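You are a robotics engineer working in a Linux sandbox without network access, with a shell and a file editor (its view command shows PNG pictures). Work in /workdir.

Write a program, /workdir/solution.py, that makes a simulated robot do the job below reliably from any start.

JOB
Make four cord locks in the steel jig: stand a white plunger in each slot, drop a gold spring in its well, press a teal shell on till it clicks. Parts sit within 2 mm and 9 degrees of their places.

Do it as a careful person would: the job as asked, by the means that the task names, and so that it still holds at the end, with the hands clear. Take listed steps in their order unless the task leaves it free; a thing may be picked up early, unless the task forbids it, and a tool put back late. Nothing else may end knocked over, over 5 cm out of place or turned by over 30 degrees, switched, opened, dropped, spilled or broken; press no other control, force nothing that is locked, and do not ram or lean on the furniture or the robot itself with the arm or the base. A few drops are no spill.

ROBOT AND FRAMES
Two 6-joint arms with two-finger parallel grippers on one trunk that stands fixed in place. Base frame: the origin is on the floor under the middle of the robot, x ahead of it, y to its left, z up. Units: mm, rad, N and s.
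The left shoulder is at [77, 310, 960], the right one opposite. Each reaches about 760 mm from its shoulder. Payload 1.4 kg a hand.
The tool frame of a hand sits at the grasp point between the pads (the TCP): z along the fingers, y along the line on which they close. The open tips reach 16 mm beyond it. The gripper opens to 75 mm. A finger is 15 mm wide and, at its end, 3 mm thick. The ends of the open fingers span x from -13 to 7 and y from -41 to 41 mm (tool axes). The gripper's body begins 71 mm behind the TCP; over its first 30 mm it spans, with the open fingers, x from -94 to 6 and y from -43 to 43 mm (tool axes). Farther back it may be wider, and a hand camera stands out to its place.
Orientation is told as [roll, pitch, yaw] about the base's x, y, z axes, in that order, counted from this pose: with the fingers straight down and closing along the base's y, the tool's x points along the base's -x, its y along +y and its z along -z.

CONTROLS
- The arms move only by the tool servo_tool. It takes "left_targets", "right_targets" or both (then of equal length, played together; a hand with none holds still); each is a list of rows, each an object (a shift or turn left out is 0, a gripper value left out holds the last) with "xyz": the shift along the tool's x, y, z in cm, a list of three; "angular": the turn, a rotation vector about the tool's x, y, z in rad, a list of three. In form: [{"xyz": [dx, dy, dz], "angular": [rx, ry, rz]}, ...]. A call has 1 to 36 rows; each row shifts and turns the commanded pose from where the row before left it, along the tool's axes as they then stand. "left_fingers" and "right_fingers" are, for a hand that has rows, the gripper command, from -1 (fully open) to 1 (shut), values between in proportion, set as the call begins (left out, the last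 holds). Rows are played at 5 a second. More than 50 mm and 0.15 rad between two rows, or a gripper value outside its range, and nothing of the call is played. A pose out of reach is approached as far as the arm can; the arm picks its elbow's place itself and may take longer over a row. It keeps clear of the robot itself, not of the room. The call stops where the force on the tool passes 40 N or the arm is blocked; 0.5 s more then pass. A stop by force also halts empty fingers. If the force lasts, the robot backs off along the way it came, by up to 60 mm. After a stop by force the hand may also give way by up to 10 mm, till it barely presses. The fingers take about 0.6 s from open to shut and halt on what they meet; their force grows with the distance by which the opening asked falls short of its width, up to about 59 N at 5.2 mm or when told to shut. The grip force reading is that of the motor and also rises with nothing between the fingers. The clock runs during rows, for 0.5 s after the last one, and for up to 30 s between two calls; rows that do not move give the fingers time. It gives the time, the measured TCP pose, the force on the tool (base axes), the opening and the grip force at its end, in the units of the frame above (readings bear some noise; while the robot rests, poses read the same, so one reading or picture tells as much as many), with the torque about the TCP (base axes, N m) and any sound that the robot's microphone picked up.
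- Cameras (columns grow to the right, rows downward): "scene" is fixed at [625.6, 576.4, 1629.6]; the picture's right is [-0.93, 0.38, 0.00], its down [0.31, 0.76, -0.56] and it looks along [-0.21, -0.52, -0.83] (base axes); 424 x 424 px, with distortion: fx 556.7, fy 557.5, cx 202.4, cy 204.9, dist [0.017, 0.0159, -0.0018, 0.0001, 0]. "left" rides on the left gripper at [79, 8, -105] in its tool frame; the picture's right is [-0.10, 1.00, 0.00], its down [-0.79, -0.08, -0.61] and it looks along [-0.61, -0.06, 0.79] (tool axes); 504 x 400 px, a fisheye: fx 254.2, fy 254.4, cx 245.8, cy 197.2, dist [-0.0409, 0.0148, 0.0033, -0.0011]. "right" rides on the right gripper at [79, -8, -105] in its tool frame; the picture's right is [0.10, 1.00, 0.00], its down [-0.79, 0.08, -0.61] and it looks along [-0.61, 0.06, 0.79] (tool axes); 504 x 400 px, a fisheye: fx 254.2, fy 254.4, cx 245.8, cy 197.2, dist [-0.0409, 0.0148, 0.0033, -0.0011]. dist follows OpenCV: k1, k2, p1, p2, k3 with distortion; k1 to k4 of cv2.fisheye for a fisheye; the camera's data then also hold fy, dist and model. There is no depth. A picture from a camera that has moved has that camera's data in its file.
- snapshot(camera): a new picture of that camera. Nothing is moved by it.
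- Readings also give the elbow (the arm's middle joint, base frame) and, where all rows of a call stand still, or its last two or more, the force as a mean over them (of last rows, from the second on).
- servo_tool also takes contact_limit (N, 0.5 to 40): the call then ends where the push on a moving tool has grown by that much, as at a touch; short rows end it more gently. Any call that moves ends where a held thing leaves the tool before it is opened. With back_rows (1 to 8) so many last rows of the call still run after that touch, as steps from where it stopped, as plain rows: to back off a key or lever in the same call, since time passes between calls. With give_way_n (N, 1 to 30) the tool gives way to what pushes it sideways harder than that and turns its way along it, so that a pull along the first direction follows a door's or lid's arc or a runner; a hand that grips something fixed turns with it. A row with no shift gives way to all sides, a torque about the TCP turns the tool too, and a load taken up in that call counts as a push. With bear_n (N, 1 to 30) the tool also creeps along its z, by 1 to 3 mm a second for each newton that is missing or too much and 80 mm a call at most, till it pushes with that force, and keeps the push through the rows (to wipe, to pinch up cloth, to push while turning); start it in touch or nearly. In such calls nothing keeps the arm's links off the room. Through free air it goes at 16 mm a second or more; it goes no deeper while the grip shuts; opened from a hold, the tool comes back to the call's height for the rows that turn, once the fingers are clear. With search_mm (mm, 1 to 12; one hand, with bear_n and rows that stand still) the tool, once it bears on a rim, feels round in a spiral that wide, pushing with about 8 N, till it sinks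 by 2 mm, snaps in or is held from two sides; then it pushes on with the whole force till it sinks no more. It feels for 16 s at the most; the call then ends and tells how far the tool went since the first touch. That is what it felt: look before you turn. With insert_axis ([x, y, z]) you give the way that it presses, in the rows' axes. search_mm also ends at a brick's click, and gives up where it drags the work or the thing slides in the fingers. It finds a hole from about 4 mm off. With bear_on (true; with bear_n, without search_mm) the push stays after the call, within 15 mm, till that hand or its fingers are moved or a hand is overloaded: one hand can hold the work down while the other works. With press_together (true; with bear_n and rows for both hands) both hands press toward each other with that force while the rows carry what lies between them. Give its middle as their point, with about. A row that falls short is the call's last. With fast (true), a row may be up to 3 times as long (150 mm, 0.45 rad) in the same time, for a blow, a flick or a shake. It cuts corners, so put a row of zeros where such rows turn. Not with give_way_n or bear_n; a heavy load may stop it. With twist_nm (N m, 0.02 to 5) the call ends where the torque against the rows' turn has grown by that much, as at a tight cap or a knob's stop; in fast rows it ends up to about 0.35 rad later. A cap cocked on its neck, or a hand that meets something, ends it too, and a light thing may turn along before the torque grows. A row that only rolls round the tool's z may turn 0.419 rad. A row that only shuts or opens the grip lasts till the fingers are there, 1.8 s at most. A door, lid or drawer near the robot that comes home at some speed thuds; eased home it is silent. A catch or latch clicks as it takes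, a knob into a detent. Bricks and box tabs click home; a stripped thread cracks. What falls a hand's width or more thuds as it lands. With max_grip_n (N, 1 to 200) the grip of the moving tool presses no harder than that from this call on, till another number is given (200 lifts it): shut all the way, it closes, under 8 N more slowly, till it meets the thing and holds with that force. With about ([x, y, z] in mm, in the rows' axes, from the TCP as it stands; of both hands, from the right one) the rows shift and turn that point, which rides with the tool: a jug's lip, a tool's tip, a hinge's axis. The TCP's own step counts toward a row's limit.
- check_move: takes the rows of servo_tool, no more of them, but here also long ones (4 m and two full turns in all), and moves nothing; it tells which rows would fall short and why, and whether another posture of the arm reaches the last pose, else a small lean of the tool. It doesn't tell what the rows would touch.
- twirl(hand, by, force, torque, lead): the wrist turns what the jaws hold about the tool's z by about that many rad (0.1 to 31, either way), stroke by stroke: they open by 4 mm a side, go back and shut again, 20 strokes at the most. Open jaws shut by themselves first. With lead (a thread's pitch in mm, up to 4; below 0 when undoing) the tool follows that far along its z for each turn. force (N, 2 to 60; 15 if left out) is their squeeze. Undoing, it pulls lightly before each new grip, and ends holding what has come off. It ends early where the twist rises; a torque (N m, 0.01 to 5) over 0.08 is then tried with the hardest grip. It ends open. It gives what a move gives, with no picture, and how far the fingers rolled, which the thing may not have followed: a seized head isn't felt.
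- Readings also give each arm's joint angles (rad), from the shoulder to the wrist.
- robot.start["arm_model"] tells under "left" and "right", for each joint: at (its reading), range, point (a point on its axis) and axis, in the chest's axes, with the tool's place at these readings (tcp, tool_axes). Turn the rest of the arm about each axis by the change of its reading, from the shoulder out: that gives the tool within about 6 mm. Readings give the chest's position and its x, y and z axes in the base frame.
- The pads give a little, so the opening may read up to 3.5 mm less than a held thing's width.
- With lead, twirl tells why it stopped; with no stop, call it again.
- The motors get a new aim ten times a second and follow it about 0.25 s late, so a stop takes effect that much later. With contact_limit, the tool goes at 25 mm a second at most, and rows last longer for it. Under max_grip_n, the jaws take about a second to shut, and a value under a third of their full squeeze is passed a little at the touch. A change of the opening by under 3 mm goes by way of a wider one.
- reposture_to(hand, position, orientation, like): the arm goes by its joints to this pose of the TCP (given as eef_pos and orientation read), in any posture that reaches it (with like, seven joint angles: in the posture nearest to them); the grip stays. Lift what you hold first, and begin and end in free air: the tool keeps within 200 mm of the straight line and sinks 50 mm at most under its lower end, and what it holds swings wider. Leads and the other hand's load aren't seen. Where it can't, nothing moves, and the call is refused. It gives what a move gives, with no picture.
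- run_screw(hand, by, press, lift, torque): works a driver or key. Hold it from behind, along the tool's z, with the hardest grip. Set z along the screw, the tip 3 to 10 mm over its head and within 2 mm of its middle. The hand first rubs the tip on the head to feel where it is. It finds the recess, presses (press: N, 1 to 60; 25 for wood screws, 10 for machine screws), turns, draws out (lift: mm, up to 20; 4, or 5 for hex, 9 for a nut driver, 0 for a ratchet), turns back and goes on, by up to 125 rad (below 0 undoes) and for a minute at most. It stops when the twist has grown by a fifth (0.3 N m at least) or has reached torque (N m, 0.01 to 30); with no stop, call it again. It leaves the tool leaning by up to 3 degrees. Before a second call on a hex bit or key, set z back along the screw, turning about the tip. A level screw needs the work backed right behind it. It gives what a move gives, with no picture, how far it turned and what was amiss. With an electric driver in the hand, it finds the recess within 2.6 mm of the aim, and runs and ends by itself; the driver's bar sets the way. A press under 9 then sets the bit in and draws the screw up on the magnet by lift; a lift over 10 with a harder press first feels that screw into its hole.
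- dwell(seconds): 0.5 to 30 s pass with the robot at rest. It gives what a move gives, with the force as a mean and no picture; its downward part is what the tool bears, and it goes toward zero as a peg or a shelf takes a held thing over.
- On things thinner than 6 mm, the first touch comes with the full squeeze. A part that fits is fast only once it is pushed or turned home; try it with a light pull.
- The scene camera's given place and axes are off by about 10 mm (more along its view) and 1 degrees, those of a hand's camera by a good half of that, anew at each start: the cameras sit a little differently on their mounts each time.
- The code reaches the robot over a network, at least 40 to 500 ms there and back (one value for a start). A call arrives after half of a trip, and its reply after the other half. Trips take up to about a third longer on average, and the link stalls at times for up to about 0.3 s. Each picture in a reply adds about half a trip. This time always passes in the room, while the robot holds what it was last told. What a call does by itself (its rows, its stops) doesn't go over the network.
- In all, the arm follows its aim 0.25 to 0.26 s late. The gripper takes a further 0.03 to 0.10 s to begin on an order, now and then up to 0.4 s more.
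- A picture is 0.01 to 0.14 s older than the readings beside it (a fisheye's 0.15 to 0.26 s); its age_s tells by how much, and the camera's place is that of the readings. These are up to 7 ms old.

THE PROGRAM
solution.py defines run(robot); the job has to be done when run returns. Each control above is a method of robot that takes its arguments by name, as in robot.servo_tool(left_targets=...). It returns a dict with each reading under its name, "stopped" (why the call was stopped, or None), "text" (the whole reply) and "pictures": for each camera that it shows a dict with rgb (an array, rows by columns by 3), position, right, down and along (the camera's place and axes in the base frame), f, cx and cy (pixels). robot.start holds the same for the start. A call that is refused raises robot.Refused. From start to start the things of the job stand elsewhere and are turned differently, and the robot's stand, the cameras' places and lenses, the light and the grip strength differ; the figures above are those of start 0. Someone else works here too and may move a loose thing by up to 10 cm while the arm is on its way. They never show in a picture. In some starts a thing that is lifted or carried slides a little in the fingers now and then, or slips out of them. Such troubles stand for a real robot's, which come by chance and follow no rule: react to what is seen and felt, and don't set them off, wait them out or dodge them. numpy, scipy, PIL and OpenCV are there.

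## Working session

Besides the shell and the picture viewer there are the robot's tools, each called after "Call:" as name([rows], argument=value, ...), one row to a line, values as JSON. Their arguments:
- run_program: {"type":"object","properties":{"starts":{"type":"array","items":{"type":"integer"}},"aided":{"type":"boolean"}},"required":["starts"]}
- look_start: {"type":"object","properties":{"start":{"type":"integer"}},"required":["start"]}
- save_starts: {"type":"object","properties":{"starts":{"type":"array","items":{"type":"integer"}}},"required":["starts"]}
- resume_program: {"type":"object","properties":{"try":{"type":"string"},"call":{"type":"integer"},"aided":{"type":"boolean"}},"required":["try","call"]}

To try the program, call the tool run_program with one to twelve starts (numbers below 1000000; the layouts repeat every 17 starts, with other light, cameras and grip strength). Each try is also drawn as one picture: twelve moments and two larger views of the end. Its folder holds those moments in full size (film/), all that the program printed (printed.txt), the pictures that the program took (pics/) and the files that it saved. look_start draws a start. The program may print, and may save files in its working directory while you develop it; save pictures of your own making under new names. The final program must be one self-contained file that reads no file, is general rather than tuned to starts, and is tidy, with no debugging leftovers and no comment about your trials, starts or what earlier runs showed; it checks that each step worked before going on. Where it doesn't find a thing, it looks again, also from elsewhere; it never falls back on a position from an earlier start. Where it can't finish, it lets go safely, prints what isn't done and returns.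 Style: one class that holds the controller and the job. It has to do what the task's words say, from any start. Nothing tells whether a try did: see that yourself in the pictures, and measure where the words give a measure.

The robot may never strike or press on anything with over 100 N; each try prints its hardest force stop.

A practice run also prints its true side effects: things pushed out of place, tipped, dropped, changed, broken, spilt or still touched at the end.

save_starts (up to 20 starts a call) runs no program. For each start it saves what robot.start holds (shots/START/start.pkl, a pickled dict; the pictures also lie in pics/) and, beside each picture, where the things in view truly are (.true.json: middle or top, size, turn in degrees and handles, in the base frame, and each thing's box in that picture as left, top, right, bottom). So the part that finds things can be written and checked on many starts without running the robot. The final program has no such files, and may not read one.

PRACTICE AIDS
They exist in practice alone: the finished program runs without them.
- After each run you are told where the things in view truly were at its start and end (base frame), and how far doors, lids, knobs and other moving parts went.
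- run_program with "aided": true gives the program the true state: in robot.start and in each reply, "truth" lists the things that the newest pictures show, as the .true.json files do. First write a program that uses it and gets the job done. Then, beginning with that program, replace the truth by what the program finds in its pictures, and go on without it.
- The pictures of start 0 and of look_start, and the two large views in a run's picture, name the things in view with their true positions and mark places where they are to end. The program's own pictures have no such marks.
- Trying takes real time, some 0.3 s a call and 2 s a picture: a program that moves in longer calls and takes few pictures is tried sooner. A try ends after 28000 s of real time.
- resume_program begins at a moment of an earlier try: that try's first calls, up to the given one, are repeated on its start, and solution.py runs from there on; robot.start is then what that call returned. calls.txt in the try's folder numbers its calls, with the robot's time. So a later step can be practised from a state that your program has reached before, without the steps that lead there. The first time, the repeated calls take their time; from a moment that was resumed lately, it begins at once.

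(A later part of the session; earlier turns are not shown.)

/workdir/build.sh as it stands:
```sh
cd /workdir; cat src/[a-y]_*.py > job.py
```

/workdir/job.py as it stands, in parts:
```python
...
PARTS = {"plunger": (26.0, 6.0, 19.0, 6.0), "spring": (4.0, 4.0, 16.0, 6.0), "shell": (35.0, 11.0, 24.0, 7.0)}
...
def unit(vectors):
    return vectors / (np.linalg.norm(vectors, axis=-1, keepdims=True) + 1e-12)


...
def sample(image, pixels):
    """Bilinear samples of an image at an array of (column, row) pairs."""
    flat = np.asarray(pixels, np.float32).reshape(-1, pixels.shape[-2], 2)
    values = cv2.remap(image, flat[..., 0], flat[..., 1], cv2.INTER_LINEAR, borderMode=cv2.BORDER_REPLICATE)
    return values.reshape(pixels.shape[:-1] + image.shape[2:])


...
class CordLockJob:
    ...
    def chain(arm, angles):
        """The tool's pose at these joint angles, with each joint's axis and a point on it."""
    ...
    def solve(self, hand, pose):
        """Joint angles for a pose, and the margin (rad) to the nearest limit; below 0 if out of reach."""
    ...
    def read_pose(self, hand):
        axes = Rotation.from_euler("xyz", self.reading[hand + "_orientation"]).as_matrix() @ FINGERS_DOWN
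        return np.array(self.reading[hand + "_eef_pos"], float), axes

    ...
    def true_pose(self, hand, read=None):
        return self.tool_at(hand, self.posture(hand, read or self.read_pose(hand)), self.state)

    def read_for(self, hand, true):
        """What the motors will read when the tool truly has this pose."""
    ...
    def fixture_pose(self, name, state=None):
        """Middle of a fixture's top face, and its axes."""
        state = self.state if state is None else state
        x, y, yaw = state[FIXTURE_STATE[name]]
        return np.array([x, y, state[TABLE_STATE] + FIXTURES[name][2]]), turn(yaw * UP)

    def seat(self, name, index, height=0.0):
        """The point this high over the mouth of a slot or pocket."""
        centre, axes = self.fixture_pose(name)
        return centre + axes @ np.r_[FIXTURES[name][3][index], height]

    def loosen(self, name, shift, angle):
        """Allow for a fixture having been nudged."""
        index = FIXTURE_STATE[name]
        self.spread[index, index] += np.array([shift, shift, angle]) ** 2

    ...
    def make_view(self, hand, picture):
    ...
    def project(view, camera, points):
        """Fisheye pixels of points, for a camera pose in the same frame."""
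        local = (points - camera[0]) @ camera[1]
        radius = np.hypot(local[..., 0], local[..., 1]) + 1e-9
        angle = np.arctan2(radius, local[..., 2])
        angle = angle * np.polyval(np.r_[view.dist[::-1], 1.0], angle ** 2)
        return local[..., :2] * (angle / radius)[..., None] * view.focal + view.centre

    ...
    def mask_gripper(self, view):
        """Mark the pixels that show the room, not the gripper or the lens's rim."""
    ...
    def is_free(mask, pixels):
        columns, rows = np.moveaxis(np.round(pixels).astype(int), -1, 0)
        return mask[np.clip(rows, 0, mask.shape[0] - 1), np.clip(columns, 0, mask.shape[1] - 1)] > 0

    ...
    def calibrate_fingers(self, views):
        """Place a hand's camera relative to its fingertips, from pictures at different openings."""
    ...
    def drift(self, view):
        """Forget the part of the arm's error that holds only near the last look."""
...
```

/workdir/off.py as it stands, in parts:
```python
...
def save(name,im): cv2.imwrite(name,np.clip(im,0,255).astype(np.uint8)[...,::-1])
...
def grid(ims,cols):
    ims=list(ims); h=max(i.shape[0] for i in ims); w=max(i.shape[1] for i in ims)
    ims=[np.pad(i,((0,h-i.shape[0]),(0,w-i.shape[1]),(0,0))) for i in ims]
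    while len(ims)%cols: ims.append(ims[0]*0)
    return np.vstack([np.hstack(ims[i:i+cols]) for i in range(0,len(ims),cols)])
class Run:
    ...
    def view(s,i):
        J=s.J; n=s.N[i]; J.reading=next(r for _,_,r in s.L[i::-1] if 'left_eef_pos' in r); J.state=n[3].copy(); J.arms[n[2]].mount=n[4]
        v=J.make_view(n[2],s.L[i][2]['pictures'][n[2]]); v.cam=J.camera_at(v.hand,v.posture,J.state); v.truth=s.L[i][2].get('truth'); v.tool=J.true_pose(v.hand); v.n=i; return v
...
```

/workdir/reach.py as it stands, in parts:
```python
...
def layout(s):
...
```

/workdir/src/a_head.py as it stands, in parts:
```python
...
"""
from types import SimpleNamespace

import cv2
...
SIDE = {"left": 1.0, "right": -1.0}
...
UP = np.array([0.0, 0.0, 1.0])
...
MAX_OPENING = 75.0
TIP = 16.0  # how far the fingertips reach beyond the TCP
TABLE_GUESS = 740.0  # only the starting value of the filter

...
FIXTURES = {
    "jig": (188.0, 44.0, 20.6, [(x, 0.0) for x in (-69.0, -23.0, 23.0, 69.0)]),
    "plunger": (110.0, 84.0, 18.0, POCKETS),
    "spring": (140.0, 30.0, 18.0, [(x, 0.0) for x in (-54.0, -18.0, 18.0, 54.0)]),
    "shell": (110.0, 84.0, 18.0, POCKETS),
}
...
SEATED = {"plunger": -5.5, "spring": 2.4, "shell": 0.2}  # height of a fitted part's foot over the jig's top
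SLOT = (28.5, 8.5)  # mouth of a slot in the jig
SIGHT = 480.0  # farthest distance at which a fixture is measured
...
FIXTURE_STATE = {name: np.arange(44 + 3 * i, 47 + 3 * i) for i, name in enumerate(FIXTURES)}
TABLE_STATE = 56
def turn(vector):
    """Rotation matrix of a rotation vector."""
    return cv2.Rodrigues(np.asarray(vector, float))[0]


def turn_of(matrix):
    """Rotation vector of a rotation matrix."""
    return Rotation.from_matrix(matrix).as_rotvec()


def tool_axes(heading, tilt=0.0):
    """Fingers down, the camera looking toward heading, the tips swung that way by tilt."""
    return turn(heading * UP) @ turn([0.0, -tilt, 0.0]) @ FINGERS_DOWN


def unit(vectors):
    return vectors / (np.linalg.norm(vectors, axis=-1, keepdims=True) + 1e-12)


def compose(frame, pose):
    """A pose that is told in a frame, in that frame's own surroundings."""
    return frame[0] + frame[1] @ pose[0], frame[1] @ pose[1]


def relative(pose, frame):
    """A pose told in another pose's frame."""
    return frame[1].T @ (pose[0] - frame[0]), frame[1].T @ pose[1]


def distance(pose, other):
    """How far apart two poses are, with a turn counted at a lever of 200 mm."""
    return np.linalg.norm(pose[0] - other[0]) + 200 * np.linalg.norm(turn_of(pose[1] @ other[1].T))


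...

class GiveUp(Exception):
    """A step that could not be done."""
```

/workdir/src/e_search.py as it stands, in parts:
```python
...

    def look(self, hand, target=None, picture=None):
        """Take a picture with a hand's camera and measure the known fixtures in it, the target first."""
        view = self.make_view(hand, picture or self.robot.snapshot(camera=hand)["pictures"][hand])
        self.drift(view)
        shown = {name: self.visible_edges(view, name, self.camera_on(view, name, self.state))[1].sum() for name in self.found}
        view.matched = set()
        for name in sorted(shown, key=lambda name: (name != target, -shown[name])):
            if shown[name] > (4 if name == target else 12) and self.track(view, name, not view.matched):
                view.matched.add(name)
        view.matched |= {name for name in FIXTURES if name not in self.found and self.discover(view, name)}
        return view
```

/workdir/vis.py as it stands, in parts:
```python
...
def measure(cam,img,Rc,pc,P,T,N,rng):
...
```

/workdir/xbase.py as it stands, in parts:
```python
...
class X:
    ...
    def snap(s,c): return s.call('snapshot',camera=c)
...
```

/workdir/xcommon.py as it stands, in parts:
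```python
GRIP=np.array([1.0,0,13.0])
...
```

```bash
cd /workdir && python3 - <<'E'
from off import *
import glob
# side views of the parts, from the logs
R=Run('008_start1'); J=R.J; ims=[]
for run in ('008_start1','008_start3','006_start3','007_start3'):
    try: R=Run(run)
    except Exception as e: print(run,e); continue
    J=R.J; best={}
    for i in R.N:
        if i==0: continue
        v=R.view(i)
        for n in ('plunger','shell'):
            for s in range(4):
                p=J.seat(n,s,6); A=J.fixture_pose(n)[1]; d=p-v.cam[0]; u=J.project(v,v.cam,p)
                if not J.is_free(v.free,u) or not 20<u[0]<480 or not 20<u[1]<380: continue
                if not any(np.linalg.norm(np.array(t['centre'])-p)<12 and 'holder' not in t['name'] for t in v.truth or []): continue
                sc=abs(unit(d)@A[:,1])**2/np.linalg.norm(d)
                if sc>best.get(n,(0,))[0]: best[n]=(sc,i,s)
    for n,(sc,i,s) in best.items():
        v=R.view(i); p,A=J.seat(n,s),J.fixture_pose(n)[1]; sg=np.sign((v.cam[0]-p)@A[:,1])
        X,Z=np.meshgrid(np.arange(-25,25,0.1),np.arange(25,-12,-0.1))
        P=p+np.stack([X,0*X+sg*PARTS[n][1]/2*0.8,Z],-1)@A.T
        im=sample(v.image,J.project(v,v.cam,P)).copy(); 
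        for z in range(-10,25,5): cv2.line(im,(0,int((25-z)*10)),(12,int((25-z)*10)),(255,255,0))
        L,W,H,D=PARTS[n]; cv2.rectangle(im,(int((25-L/2)*10),int((25-H+D)*10)),(int((25+L/2)*10),int((25+D)*10)),(255,0,0)); ims.append(im); print(run,n,sc,i,s)
save('pics/m.png',grid(ims,4))
E
```

```text
008_start1 plunger 0.0011650834968273346 8 2
008_start1 shell 0.0009573797208681702 226 3
008_start3 plunger 0.000992346248650525 13 0
008_start3 shell 0.0031270228448894164 101 2
006_start3 [Errno 2] No such file or directory: 'runs/006_start3/notes.pkl'
007_start3 shell 0.00024883942626331853 3 2
007_start3 plunger 0.0007021377229416052 40 1
```

View /workdir/pics/m.png

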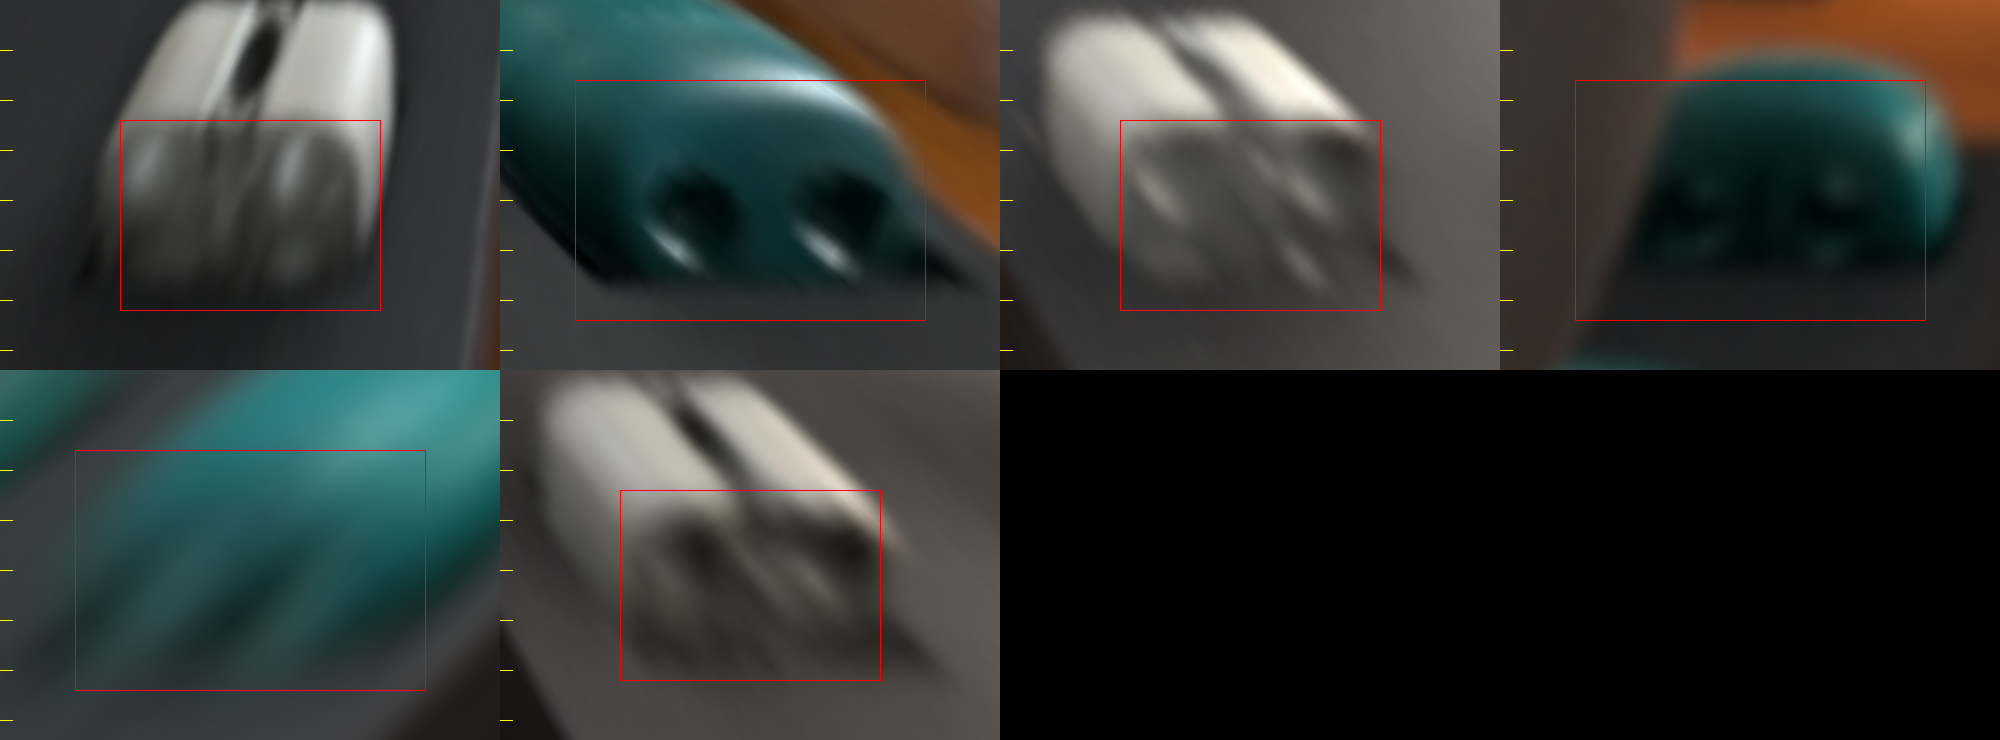

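```bash
cd /workdir && python3 - <<'E'
p='src/a_head.py'; s=open(p).read()
s=s.replace('''from types import SimpleNamespace
''','''from itertools import permutations
from types import SimpleNamespace
''')
s=s.replace('''TABLE_GUESS =''','''GRIP = np.array([1.0, 0.0, 13.0])  # the point between the fingertips by which a part is held
TRAVEL = 128.0  # height of the TCP over the table between fixtures
TILTS = (0.17, 0.26, 0.35, 0.44, 0.53, 0.61, 0.68)  # tilting the fingers outward lengthens the reach
TABLE_GUESS =''')
s=s.replace('''def unit(''','''def grip_pose(point, heading, tilt):
    """The tool's pose that has its gripping point here."""
    axes = tool_axes(heading, tilt)
    return point - axes @ GRIP, axes


def raised(pose, height):
    return pose[0] + height * UP, pose[1]


def unit(''')
s=s.replace('''class GiveUp(Exception):
    """A step that could not be done."""
''','''class Setback(Exception):
    """A step that did not work out."""
''')
open(p,'w').write(s)
p='src/f_motion.py'; s=open(p).read()
s=s.replace('GiveUp','Setback')
open(p,'w').write(s)
p='src/e_search.py'; s=open(p).read()
old=s[s.index('    def look('):s.index('        self.drift(view)')]
s=s.replace(old,'''    def measure(self, view, target=None):
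        """Measure the known fixtures in a picture, the target first, and seek the others."""
''')
s+='''    def snap(self, hand):
        return self.make_view(hand, self.robot.snapshot(camera=hand)["pictures"][hand])

    def look(self, hand, target=None):
        return self.measure(self.snap(hand), target)

'''
open(p,'w').write(s)
E
cat > src/f_motion.py <<'E'
    # ---------------------------------------------------------------- motion

    def play(self, hand, poses, opening=None, rest=1, **options):
        """Lead a hand through read poses, then let it rest."""
        arm, rows = self.arms[hand], []
        for before, after in zip([arm.command] + poses, poses):
            shift, axes = relative(after, before)
            rows.append({"xyz": (shift / 10).tolist(), "angular": turn_of(axes).tolist()})
        options[hand + "_targets"] = rows + [{"xyz": [0.0, 0.0, 0.0]}] * rest
        if opening is not None:
            options[hand + "_fingers"] = float(np.clip(1 - 2 * opening / MAX_OPENING, -1, 1))
        self.reading = self.robot.servo_tool(**options)
        arm.command = poses[-1] if poses else arm.command
        if self.reading["stopped"] or distance(arm.command, self.read_pose(hand)) > 35:
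            arm.command = self.read_pose(hand)
        if self.reading["stopped"]:
            raise Setback(f"the {hand} arm was stopped: {self.reading['stopped']}")

    def route(self, hand, goal, step=40.0):
        """Read poses from the last command to a goal: straight if near, else by the joints."""
        arm, start = self.arms[hand], self.arms[hand].command
        first, last = self.solve(hand, start)[0], self.solve(hand, goal)[0]
        swing, shift = turn_of(start[1].T @ goal[1]), goal[0] - start[0]
        count = int(max(np.linalg.norm(shift) / step, np.linalg.norm(swing) / 0.12)) + 1
        if np.abs(last - first).max() < 0.3 or np.linalg.norm(shift[:2]) < 30 and np.linalg.norm(swing) < 0.3:
            return [(start[0] + shift * part, start[1] @ turn(swing * part)) for part in np.arange(1, count + 1) / count]
        parts = np.linspace(0, 1, 200)
        poses = [self.chain(arm, first + (last - first) * part)[0] for part in parts[:-1]] + [goal]
        for part, pose in zip(parts, poses):
            pose[0][2] = start[0][2] + part * shift[2]
        effort = np.cumsum([max(np.linalg.norm(a[0] - b[0]) / step, np.linalg.norm(turn_of(a[1].T @ b[1])) / 0.12)
                            for a, b in zip(poses, poses[1:])])
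        marks = np.linspace(0, effort[-1], int(effort[-1]) + 2)[1:]
        return [poses[1 + min(np.searchsorted(effort, mark), len(effort) - 1)] for mark in marks]

    def go(self, hand, true, step=40.0, **options):
        """Move to a true pose."""
        goal = self.read_for(hand, true)
        if self.solve(hand, goal)[1] < -0.02:
            raise Setback(f"a pose is out of the {hand} arm's reach")
        poses = self.route(hand, goal, step)
        while len(poses) > 32:
            self.play(hand, poses[:24], rest=0)
            poses = poses[24:]
        self.play(hand, poses, **options)

    def shift(self, hand, vector, step=5.0, **options):
        """Shift a hand's command along a straight line."""
        position, axes = self.arms[hand].command
        count = int(np.linalg.norm(vector) / step) + 1
        self.play(hand, [(position + vector * k / count, axes) for k in range(1, count + 1)], **options)

    def steer(self, hand, true, gain=1.0, step=5.0):
        """Shift the command by what the tool lacks of a true pose."""
        arm, goal = self.arms[hand], self.read_for(hand, true)
        position = arm.command[0] + gain * (goal[0] - self.read_pose(hand)[0])
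        self.play(hand, self.route(hand, (position, goal[1]), step), rest=0)

    def miss(self, hand, true):
        """How far the tool is from a true pose; its height counts little."""
        return np.linalg.norm((true[0] - self.true_pose(hand)[0]) * [1, 1, 0.3])

    def align(self, hand, name, target, tolerance):
        """Bring the tool to a pose that moves with a fixture, against the joints' friction."""
        for _ in range(3):
            for _ in range(6):
                if self.miss(hand, target()) > tolerance:
                    self.steer(hand, target(), gain=0.7)
            view = self.watch(hand, name)
            if self.miss(hand, target()) < tolerance + 0.25:
                break
        return view

    def watch(self, hand, name):
        """Look at a fixture from close by."""
        for _ in range(2):
            view = self.look(hand, name)
            if name in view.matched:
                return view
        raise Setback(f"the {name} fixture is not where it was")

    def overhead(self, hand, true):
        """The pose at travelling height over a true pose, drawn in as far as the reach requires."""
        position = np.r_[true[0][:2], self.state[TABLE_STATE] + TRAVEL]
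        inward = unit((self.arms[hand].upright[0] - position) * [1, 1, 0])
        for _ in range(30):
            if self.solve(hand, self.read_for(hand, (position, true[1])))[1] > 0.02:
                break
            position = position + 3 * inward
        return position, true[1]

    def rise(self, hand):
        """Leave a fixture upward."""
        if self.true_pose(hand)[0][2] < self.state[TABLE_STATE] + TRAVEL - 15:
            self.shift(hand, 25 * UP, step=13.0, rest=0)
            self.go(hand, self.overhead(hand, self.true_pose(hand)), rest=0)

    def park(self, hand):
        home = np.array([260.0, 460.0 * SIDE[hand], 980.0]), tool_axes(0.0)
        if distance(home, self.true_pose(hand)) > 80:
            self.rise(hand)
            self.go(hand, home, rest=0)

    def make_room(self, hand):
        for other in HANDS:
            if other != hand:
                self.park(other)

E
cat > src/g_plan.py <<'E'
    # ---------------------------------------------------------------- planning

    def yaw(self, name):
        return self.state[FIXTURE_STATE[name]][2]

    def stance(self, name, grip, fixture, point):
        """The cost and the heading, told from a fixture's yaw, of the best way to hold a part at a point."""
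        if name == "spring":
            turns = np.arange(8) * np.pi / 4
        else:
            turns = np.array([0.0, np.pi]) + grip.endwise * np.pi / 2
        costs = []
        for angle in turns:
            pose = grip_pose(point, self.yaw(fixture) + angle, grip.tilt)
            actual = self.true_pose(grip.hand, pose)
            read = 2 * pose[0] - actual[0], pose[1] @ actual[1].T @ pose[1]
            if self.solve(grip.hand, pose)[1] < -0.075:
                costs.append(np.inf)
                continue
            read = self.read_for(grip.hand, pose)
            angles, margin = self.solve(grip.hand, read)
            margin = min(margin, self.solve(grip.hand, raised(read, 25.0))[1])
            costs.append(np.inf if margin < 0 else 3 * max(0.0, 0.12 - margin) + 0.02 * abs(angles[5]))
        return min(costs), turns[np.argmin(costs)]

    def grips(self, name):
        """The ways to hold a part, each with its cost: across its thickness or by its ends, and tilted."""
        return [SimpleNamespace(hand=hand, endwise=endwise, tilt=tilt, cost=2 * (tilt - TILTS[0]) ** 2 + 0.3 * endwise)
                for hand in HANDS for endwise in (False, True)[:1 if name == "spring" else 2] for tilt in TILTS]

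    def plan(self, name, slots):
        """The grip, pocket and slot of the next transfer, so that the remaining ones stay feasible."""
        pockets, height = self.stock[name], GRIP_HEIGHT[name]
        grips = self.grips(name)
        take = np.array([[self.stance(name, grip, name, self.seat(name, pocket, height - PARTS[name][3]))[0]
                          for grip in grips] for pocket in pockets])
        put = np.array([[self.stance(name, grip, "jig", self.seat("jig", slot, height + SEATED[name] + 8))[0]
                         for grip in grips] for slot in slots])
        costs = np.minimum(take[:, None] + put + [grip.cost for grip in grips], 9.0)
        best, count = costs.min(2), min(len(pockets), len(slots))
        pairs = min((list(zip(some, others)) for some in permutations(range(len(pockets)), count)
                     for others in permutations(range(len(slots)), count)),
                    key=lambda pairs: sum(best[pair] ** 2 for pair in pairs))
        pairs = [pair for pair in pairs if best[pair] < 9]
        if not pairs:
            raise Setback(f"no {name} can be brought to the jig")
        pocket, slot = max(pairs, key=lambda pair: best[pair])
        return grips[np.argmin(costs[pocket, slot])], pockets[pocket], slots[slot]

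E
cat > src/h_steps.py <<'E'
    # ---------------------------------------------------------------- steps

    def survey(self):
        """Place the cameras relative to the fingers, and find all fixtures from several places."""
        starts = {hand: self.make_view(hand, self.robot.start["pictures"][hand]) for hand in HANDS}
        for hand in HANDS:
            self.make_room(hand)
            views = [starts[hand]]
            for x, y, z, heading in LOOKOUTS:
                self.go(hand, (np.array([x, y * SIDE[hand], z]), tool_axes(heading * SIDE[hand], TILTS[0])), opening=12.0)
                views.append(self.snap(hand))
            if not self.calibrate_fingers(views[:2]) and not self.calibrate_fingers(views[2:]):
                raise Setback(f"the {hand} camera does not show the fingers")
            for view in views:
                self.mask_gripper(view)
                self.measure(view)
        if missing := set(FIXTURES) - self.found:
            raise Setback(f"not found: {sorted(missing)}")

    def arrive(self, hand, name, target, opening=None):
        """Travel to over a pose at a fixture, and make sure that the fixture is still there."""
        self.rise(hand)
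        self.go(hand, self.overhead(hand, target()), opening=opening)
        view = self.look(hand, name)
        if name not in view.matched:
            self.found.discard(name)
            raise Setback(f"the {name} fixture has moved")

    def pick(self, name, grip, pocket):
        """Take a part out of its holder."""
        hand, (length, width, height, depth) = grip.hand, PARTS[name]
        level = GRIP_HEIGHT[name] - depth
        angle = self.stance(name, grip, name, self.seat(name, pocket, level))[1]
        span = length if grip.endwise else width

        def target(over=0.0):
            return grip_pose(self.seat(name, pocket, level + over), self.yaw(name) + angle, grip.tilt)

        self.arrive(hand, name, target, opening=span + 11)
        self.go(hand, target(height - GRIP_HEIGHT[name] + 15))
        self.watch(hand, name)
        self.steer(hand, target(height - GRIP_HEIGHT[name] + 6))
        self.steer(hand, target())
        self.align(hand, name, target, 0.7)
        self.play(hand, [], opening=0.0, rest=4)
        self.loosen(name, 0.5, 0.005)
        self.watch(hand, name)
        if not span - 3.5 < self.reading[hand + "_opening"] < span + 1.5:
            raise Setback(f"the fingers closed to {self.reading[hand + '_opening']} mm on a {name}")
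        position, axes = self.true_pose(hand)
        tilt = np.arctan2(-axes[2, 0], -axes[2, 2])
        foot = axes.T @ (self.seat(name, pocket, 0.8 - depth) - position) * [1, 0, 1]
        upright = tool_axes(0.0, tilt).T @ turn(grip.endwise * np.pi / 2 * UP)
        self.arms[hand].held = SimpleNamespace(name=name, grip=grip, tilt=tilt, pose=(foot, upright))
        self.stock[name].remove(pocket)
        self.shift(hand, 15 * UP)
        self.loosen(name, 0.7, 0.007)
        self.look(hand, name)

    def foot(self, hand):
        """Where the held part's foot is."""
        return compose(self.true_pose(hand), self.arms[hand].held.pose)[0]

    def fit_part(self, hand, slot):
        """Bring the held part to a slot of the jig and fit it there."""
        held = self.arms[hand].held
        name, start = held.name, ENTRY[held.name]
        angle = self.stance(name, held.grip, "jig", self.seat("jig", slot, GRIP_HEIGHT[name] + SEATED[name] + 8))[1]

        def target(height, offset=(0.0, 0.0)):
            axes = tool_axes(self.yaw("jig") + angle, held.tilt)
            return self.seat("jig", slot, height) + turn(self.yaw("jig") * UP) @ np.r_[offset, 0] - axes @ held.pose[0], axes

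        def sunk():
            return self.foot(hand)[2] - self.seat("jig", slot)[2]

        self.arrive(hand, "jig", lambda: target(start))
        self.go(hand, target(start + 20))
        self.watch(hand, "jig")
        self.steer(hand, target(start + 10))
        for offset in PECKS:
            self.steer(hand, target(start + 3, offset))
            self.align(hand, "jig", lambda: target(start + 3, offset), 0.45)
            done = getattr(self, "fit_" + name)(hand, sunk)
            self.loosen("jig", 0.2, 0.002)
            if done:
                break
            self.shift(hand, (start + 7 - sunk() + (self.read_pose(hand)[0] - self.arms[hand].command[0])[2]) * UP)
            self.watch(hand, "jig")
        else:
            raise Setback(f"the {name} does not go in")
        self.play(hand, [], opening=self.reading[hand + "_opening"] + 9, rest=3)
        self.arms[hand].held = None
        self.stages[slot] += 1
        self.shift(hand, 22 * UP)
        self.look(hand, "jig")

    def lead(self, hand):
        """How far the command lies under the tool."""
        return (self.read_pose(hand)[0] - self.arms[hand].command[0])[2]

    def wiggle(self, hand, sink, radius):
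        """Lower the command along a narrow helix."""
        position, axes = self.arms[hand].command
        parts = np.arange(1, 9) / 8
        circle = np.c_[np.cos(4 * np.pi * parts), np.sin(4 * np.pi * parts), 0 * parts] * radius * (parts < 1)[:, None]
        self.play(hand, [(position + offset - sink * part * UP, axes) for part, offset in zip(parts, circle)])

    def relax(self, hand):
        """Take the push off the tool."""
        self.shift(hand, max(0.0, self.lead(hand) - 1.5) * UP, rest=0)

    def fit_plunger(self, hand, sunk):
        """Lower a plunger into its slot and push it to the bottom."""
        self.shift(hand, -(sunk() + 6.5 - self.lead(hand)) * UP, step=2.5)
        if sunk() > -2.5:
            self.wiggle(hand, 2.0, 2.0)
        self.watch(hand, "jig")
        if sunk() > -2.0:
            return False
        self.wiggle(hand, sunk() + 11.5 - self.lead(hand), 1.0)
        self.watch(hand, "jig")
        if sunk() > SEATED["plunger"] + 1.5:
            return False
        self.relax(hand)
        return True

    def fit_spring(self, hand, sunk):
        """Lower a spring into the plunger's well, from where it drops the rest of the way."""
        self.shift(hand, -(sunk() - ENTRY["spring"] + 7.5 - self.lead(hand)) * UP, step=2.0)
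        if sunk() > ENTRY["spring"] - 3.5:
            self.wiggle(hand, 1.0, 1.5)
        self.watch(hand, "jig")
        return sunk() < ENTRY["spring"] - 3.5

    def fit_shell(self, hand, sunk):
        """Slide a shell over plunger and spring, and press until it clicks."""
        for _ in range(12):
            self.shift(hand, -3.0 * UP, step=2.0)
            if self.reading.get("heard"):
                self.relax(hand)
                return True
            if self.lead(hand) > (7 if sunk() > 6 else 13):
                break
        self.watch(hand, "jig")
        return False

    # ---------------------------------------------------------------- the job

    def assemble(self):
        self.survey()
        for stage, name in enumerate(PARTS):
            while (slots := [slot for slot in range(4) if self.stages[slot] == stage]) and self.stock[name]:
                try:
                    grip, pocket, slot = self.plan(name, slots)
                except Setback as setback:
                    print(setback)
                    break
                self.make_room(grip.hand)
                self.pick(name, grip, pocket)
                self.fit_part(grip.hand, slot)
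        for hand in HANDS:
            self.park(hand)
E
python3 - <<'E'
p='/workdir/src/a_head.py'; s=open(p).read()
s=s.replace('''SLOT = (''','''ENTRY = {"plunger": 0.0, "spring": 13.5, "shell": 18.4}  # the same height where it begins to go on
GRIP_HEIGHT = {"plunger": 14.0, "spring": 13.5, "shell": 18.0}  # where a part is held, over its foot
PECKS = ((0, 0), (0, 0), (0, 0.9), (0, -0.9), (1.5, 0), (-1.5, 0), (0, 1.8), (0, -1.8))  # aims along and across a slot
LOOKOUTS = ((300, 280, 900, 0.2), (400, 200, 880, 0.0), (330, 60, 880, -0.5), (260, 60, 900, 0.3))  # for the left hand
SLOT = (''')
open(p,'w').write(s)
p='/workdir/src/g_plan.py'; s=open(p).read()
s=s.replace('''            actual = self.true_pose(grip.hand, pose)
            read = 2 * pose[0] - actual[0], pose[1] @ actual[1].T @ pose[1]
''','')
s=s.replace("-0.075:","-0.2:")
s=s.replace("pockets, height = self.stock[name], GRIP_HEIGHT[name]","pockets, height = self.stock[name], GRIP_HEIGHT[name]")
open(p,'w').write(s)
E
grep -n "heard" -r runs/008_start3/printed.txt | head -3; python3 - <<'E'
import pickle
L=pickle.load(open('/workdir/runs/008_start3/log.pkl','rb'))
print([(i,r.get('heard')) for i,(n,k,r) in enumerate(L) if r.get('heard')], L[5][2].keys(), L[6][2].keys())
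E
```

```text
308:    237 r t 238.4 [362.5, 20.7, 791.0] F [1.3, 0.6, 9.2] op 10.2 58.0  ['heard: snap']
382:    289 r t 285.1 [364.0, 65.1, 795.6] F [-2.4, -1.7, 4.3] op 9.9 58.4  ['heard: snap']
[(237, 'snap'), (289, 'snap')] dict_keys(['stopped', 'text', 'taken', 'truth', 'pictures']) dict_keys(['stopped', 'text', 'time_s', 'left_eef_pos', 'left_orientation', 'left_contact_force', 'left_ft_torque', 'left_opening', 'left_grip_force', 'left_joint angles', 'left_elbow', 'right_eef_pos', 'right_orientation', 'right_contact_force', 'right_ft_torque', 'right_opening', 'right_grip_force', 'right_joint angles', 'right_elbow', "left joints allow a turn about the tool's z of", 'chest position', 'chest axes', 'truth', 'pictures'])
```

```bash
cd /workdir && df -h . | tail -1; du -sh runs/008_start3/*; ls runs/008_start3/pics | head -8; python3 - <<'E'
import pickle,cv2,numpy as np
L=pickle.load(open('/workdir/runs/008_start3/log.pkl','rb'))
r=L[3][2]; print(r['taken'], r['text'][:300]); p=r['pictures']['left']; print({k:v for k,v in p.items() if k!='rgb'})
import glob
for f in sorted(glob.glob('runs/008_start3/pics/*left.png'))[:3]:
    print(f,np.abs(cv2.imread(f)[...,::-1].astype(int)-p['rgb']).max())
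print(L[6][2]['text'])
print(L[6][2]['truth'])
E
```

```text
/dev/vda        252G  1.7G   80G   3% /
8.0K	runs/008_start3/calls.txt
2.1M	runs/008_start3/film
1.1M	runs/008_start3/film.png
88K	runs/008_start3/job.pkl
52M	runs/008_start3/log.pkl
56K	runs/008_start3/notes.pkl
22M	runs/008_start3/pics
36K	runs/008_start3/printed.txt
40K	runs/008_start3/solution.py
000_left.json
000_left.png
000_right.json
000_right.png
000_scene.json
000_scene.png
004_left.json
004_left.png
 taken
{'position': array([211.3, 147.4, 956.3]), 'right': array([-0.8748,  0.4831,  0.037 ]), 'down': array([0.3544, 0.5861, 0.7286]), 'along': array([ 0.3302,  0.6505, -0.6839]), 'f': 254.2, 'cx': 245.8, 'cy': 197.2, 'fy': 254.4, 'dist': array([-0.0409,  0.0148,  0.0033, -0.0011]), 'model': 'fisheye', 'age_s': 0.204}
runs/008_start3/pics/000_left.png 252
runs/008_start3/pics/004_left.png 0
runs/008_start3/pics/006_left.png 220
time_s: 11.1
left_eef_pos: [258.0, 231.6, 787.9]
left_orientation: [0.033, -0.152, 1.155]
left_contact_force: [-2.2, 0.7, 1.2]
left_ft_torque: [0.01, -0.02, 0.03]
left_opening: 16.7
left_grip_force: 0.0
left_joint angles: [0.251, 0.117, 0.0, 2.543, 0.489, 1.726, 1.41]
left_elbow: [106.1, 286.1, 1219.8]
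right_eef_pos: [259.1, -463.6, 977.6]
right_orientation: [-0.009, 0.007, -0.017]
right_contact_force: [1.9, -1.1, 1.5]
right_ft_torque: [-0.03, 0.09, -0.03]
right_opening: 75.0
right_grip_force: 0.1
right_joint angles: [-0.588, 0.082, 0.0, 1.751, 1.311, 1.581, -0.571]
right_elbow: [94.4, -321.9, 1221.4]
left joints allow a turn about the tool's z of: [3.491, -0.524]
chest position: [-0.0, 0.0, 960.0]
chest axes: [[1.0, 0.0, 0.0], [0.0, 1.0, 0.0], [0.0, 0.0, 1.0]]
[{'name': 'steel jig', 'centre': [365.0, 40.0, 750.0], 'size': [188.0, 44.0, 21.0], 'yaw': -90.0, 'tilt': 0, 'foot_top_z': [740.0, 761.0]}, {'name': 'white plunger', 'centre': [283.0, 287.0, 762.0], 'size': [26.0, 6.0, 19.0], 'yaw': -110.0, 'tilt': 0, 'foot_top_z': [752.0, 771.0]}, {'name': 'white plunger', 'centre': [262.0, 231.0, 762.0], 'size': [26.0, 6.0, 19.0], 'yaw': -110.0, 'tilt': 0, 'foot_top_z': [752.0, 771.0]}, {'name': 'white plunger', 'centre': [328.0, 270.0, 762.0], 'size': [26.0, 6.0, 19.0], 'yaw': -110.0, 'tilt': 0, 'foot_top_z': [752.0, 771.0]}, {'name': 'white plunger', 'centre': [307.0, 214.0, 762.0], 'size': [26.0, 6.0, 19.0], 'yaw': -110.0, 'tilt': 0, 'foot_top_z': [752.0, 771.0]}, {'name': 'teal shell', 'centre': [367.0, -103.0, 763.0], 'size': [35.0, 11.0, 24.0], 'yaw': -97.0, 'tilt': 0, 'foot_top_z': [751.0, 775.0]}, {'name': 'teal shell', 'centre': [360.0, -162.0, 763.0], 'size': [35.0, 11.0, 24.0], 'yaw': -97.0, 'tilt': 0, 'foot_top_z': [751.0, 775.0]}, {'name': 'teal shell', 'centre': [415.0, -108.0, 763.0], 'size': [35.0, 11.0, 24.0], 'yaw': -97.0, 'tilt': 0, 'foot_top_z': [751.0, 775.0]}, {'name': 'teal shell', 'centre': [408.0, -168.0, 763.0], 'size': [35.0, 11.0, 24.0], 'yaw': -97.0, 'tilt': 0, 'foot_top_z': [751.0, 775.0]}, {'name': 'plunger holder', 'centre': [295.0, 251.0, 749.0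], 'size': [110.0, 84.0, 18.0], 'yaw': -110.0, 'tilt': 0, 'foot_top_z': [740.0, 758.0]}, {'name': 'lid', 'centre': [510.0, 100.0, 799.0], 'size': [170.0, 98.0, 17.0], 'yaw': 98.0, 'tilt': 0, 'foot_top_z': [791.0, 808.0]}, {'name': 'lidded box for finished locks', 'centre': [510.0, 100.0, 770.0], 'size': [162.0, 90.0, 61.0], 'yaw': 98.0, 'tilt': 0, 'foot_top_z': [740.0, 801.0]}, {'name': 'spring holder', 'centre': [306.0, -68.0, 749.0], 'size': [140.0, 30.0, 18.0], 'yaw': -92.0, 'tilt': 0, 'foot_top_z': [740.0, 758.0]}, {'name': 'finished teal lock', 'centre': [245.0, -120.0, 746.0], 'size': [35.0, 30.0, 11.0], 'yaw': -78.0, 'tilt': 0, 'foot_top_z': [740.0, 751.0]}, {'name': 'clear bag of shells', 'centre': [597.0, 408.0, 752.0], 'corners': [[478.0, 438.0, 755.0], [602.0, 285.0, 755.0], [716.0, 378.0, 755.0], [592.0, 531.0, 755.0]], 'top_z': 764.0}, {'name': 'narrow yellow prong', 'centre': [218.0, 613.0, 745.0], 'size': [23.0, 10.0, 41.0], 'yaw': -94.0, 'tilt': 90, 'foot_top_z': [740.0, 750.0]}]
```

```bash
cd /workdir && cat > dev.py <<'E'

import pickle, time, traceback, copy
np.set_printoptions(suppress=True, linewidth=220, precision=2)
NM={'plunger':'white plunger','spring':'gold spring','shell':'teal shell'}
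class Rec:
    def __init__(s, robot):
        s.r = robot; s.start = robot.start; s.Refused = robot.Refused; s.log = [('start', {}, robot.start)]; s.truth = robot.start.get('truth'); s.fix = {}
        s.note(robot.start)
    def note(s, r):
        if r.get('truth'):
            s.truth = r['truth']
            for t in s.truth:
                if 'holder' in t['name'] or 'jig' in t['name']:
                    o = s.fix.get(t['name'])
                    if o and np.linalg.norm(np.subtract(o['centre'], t['centre'])) > 4: print('!!! MOVED', t['name'], o['centre'], o['yaw'], t['centre'], t['yaw'])
                    s.fix[t['name']] = t
    def __getattr__(s, name):
        def f(**k):
            r = getattr(s.r, name)(**k); q = dict(r); q['pictures'] = {c: {a: b for a, b in p.items() if a != 'rgb'} for c, p in (r.get('pictures') or {}).items()}
            s.log.append((name, k, q)); s.note(r)
            if name != 'snapshot':
                h = k.get('hand') or ('left' if 'left_targets' in k else 'right')
                print('   ', len(s.log) - 1, h[0], 't', r['time_s'], r[h + '_eef_pos'], 'F', r[h + '_contact_force'], 'op', r[h + '_opening'], r[h + '_grip_force'], r['stopped'] or '', r.get('heard') or '')
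            return r
        return f
    def near(s, p, d=15):
        return [(t['name'][-6:], t['centre'], t['yaw'], t['tilt']) for t in s.truth or [] if t['name'] in NM.values() and np.linalg.norm(np.array(t['centre'])[:2] - p[:2]) < d]
class Dev(CordLockJob):
    def make_view(s, *a):
        v = CordLockJob.make_view(s, *a); v.n = len(s.robot.log) - 1; return v
    def world(s, fx, pose):
        F = s.robot.fix.get('steel jig' if fx == 'jig' else fx + ' holder')
        if not F: return None
        y = np.radians(F['yaw']); y += np.pi * np.round((s.yaw(fx) - y) / np.pi)
        return compose((np.r_[F['centre'][:2], 740 + FIXTURES[fx][2]], turn(y * UP)), relative(pose, s.fixture_pose(fx)))
    def measure(s, v, target=None):
        t0 = time.process_time(); CordLockJob.measure(s, v, target); hand = v.hand; a = s.arms[hand]; tool = s.true_pose(hand, v.read); msg = ''
        if a.held and target in s.found:
            nm = a.held.name; c = compose(compose(tool, a.held.pose), (np.array([0, 0, PARTS[nm][2] / 2]), np.eye(3))); w = s.world(target, c)
            T = [t for t in s.robot.truth or [] if t['name'] == NM[nm]]
            msg = f'foot {relative(compose(tool, a.held.pose), s.fixture_pose(target))[0]}'
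            if w and T:
                t = min(T, key=lambda t: np.linalg.norm(w[0] - t['centre'])); e = w[0] - t['centre']; hd = unit((tool[1] @ [-1, 0, 0]) * [1, 1, 0])
                msg += f" ERR {nm} {np.array([e @ hd, e @ np.cross(UP, hd), e[2]])} true {t['centre']} {t['yaw']} {t['tilt']}"
        elif target == 'jig': msg = str(s.robot.near(tool[0], 20))
        print('  look', v.n, hand[0], target, ' '.join(f"{n[:3]}{'' if n in v.matched else '!'}:{m[0]:.2f}/{m[1]:.1f}" for n, m in v.seen.items()), f'{time.process_time()-t0:.1f}s', msg)
        s.notes.append(('look', v.n, hand, s.state.copy(), a.mount, a.command, s.spread.copy(), copy.deepcopy((s.stages, s.stock, a.held, s.found))))
        return v
    def plan(s, *a):
        t0 = time.process_time(); p = CordLockJob.plan(s, *a); print('PLAN', a, p, f'{time.process_time()-t0:.1f}s'); return p
def run(robot):
    r = Rec(robot); J = Dev(r); J.notes = []
    try: go(J, r)
    except Exception: print(traceback.format_exc())
    finally:
        print('END stages', J.stages, 'calls', len(r.log))
        pickle.dump(r.log, open('log.pkl', 'wb')); pickle.dump(J.notes, open('notes.pkl', 'wb'))
E
cat > x3.py <<'E'
def go(J,r): J.assemble()
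E
cat > mk.sh <<'E'
cd /workdir; sh build.sh; cat job.py dev.py $1 > solution.py; python3 -c "import ast;ast.parse(open('solution.py').read())"; python3 -m pyflakes job.py 2>/dev/null
E
sh mk.sh x3.py; cat > t14.py <<'E'
from reach import *
for s in range(17):
    J,T=layout(s); o=''; t0=time.time()
    for name in PARTS:
        slots=[0,1,2,3]; o+=' | '
        while slots:
            try: g,p,sl=J.plan(name,slots)
            except Setback as e: o+=' X'*len(slots); break
            o+=f" {g.hand[0]}{'E' if g.endwise else ''}{np.degrees(g.tilt):.0f}"; slots.remove(sl); J.stock[name].remove(p)
    print(s,o,round(time.time()-t0))
E
python3 t14.py
```

```text
0  |  X X X X |  l39 r39 r35 X |  rE30 rE25 rE20 rE15 3
1  |  l10 l10 l10 l10 |  l10 l10 r10 r10 |  r20 r10 r10 r10 7
2  |  r15 l10 l10 l10 |  r10 r10 r10 l10 |  r10 r10 r10 r10 7
3  |  l10 l10 l10 l10 |  r10 r10 r10 l10 |  r10 r10 r10 l10 7
4  |  l10 l10 l10 l10 |  l10 l10 l10 l10 |  l15 l10 l10 l10 8
5  |  l20 l15 l10 l10 |  r15 l15 l10 l10 |  r35 l35 r25 r20 6
6  |  rE35 l35 X X |  r35 r25 r15 r10 |  rE25 r35 rE15 r25 5
7  |  l10 l10 l10 l10 |  l10 l10 l10 l10 |  r10 r10 r10 l15 9
8  |  r25 r15 l15 l10 |  r10 r10 r10 r10 |  r10 r10 r10 r10 7
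9  |  l10 l10 r10 r10 |  r10 r10 r10 r10 |  r10 r10 r10 r10 7
missing 10 plunger
10  |  l10 l10 r10 r10 |  l10 l10 r10 r10 |  r10 r10 r10 r10 8
11  |  l39 rE20 l30 l20 |  r20 r15 r10 r10 |  r25 r15 r10 r10 9
12  |  l10 l10 l10 l10 |  l10 l10 l10 r10 |  r20 l20 r10 r10 9
13  |  l10 l10 l10 l10 |  l10 l10 l10 l10 |  l20 l15 l10 l10 9
14  |  r39 rE30 r30 X |  r39 r30 r20 r15 |  r39 r30 r20 r15 6
15  |  l10 l10 l10 l10 |  l10 l10 l10 l10 |  l20 l15 l10 l10 6
16  |  r25 l20 r20 l10 |  l20 l15 r15 r10 |  r35 r25 r20 r10 7
```

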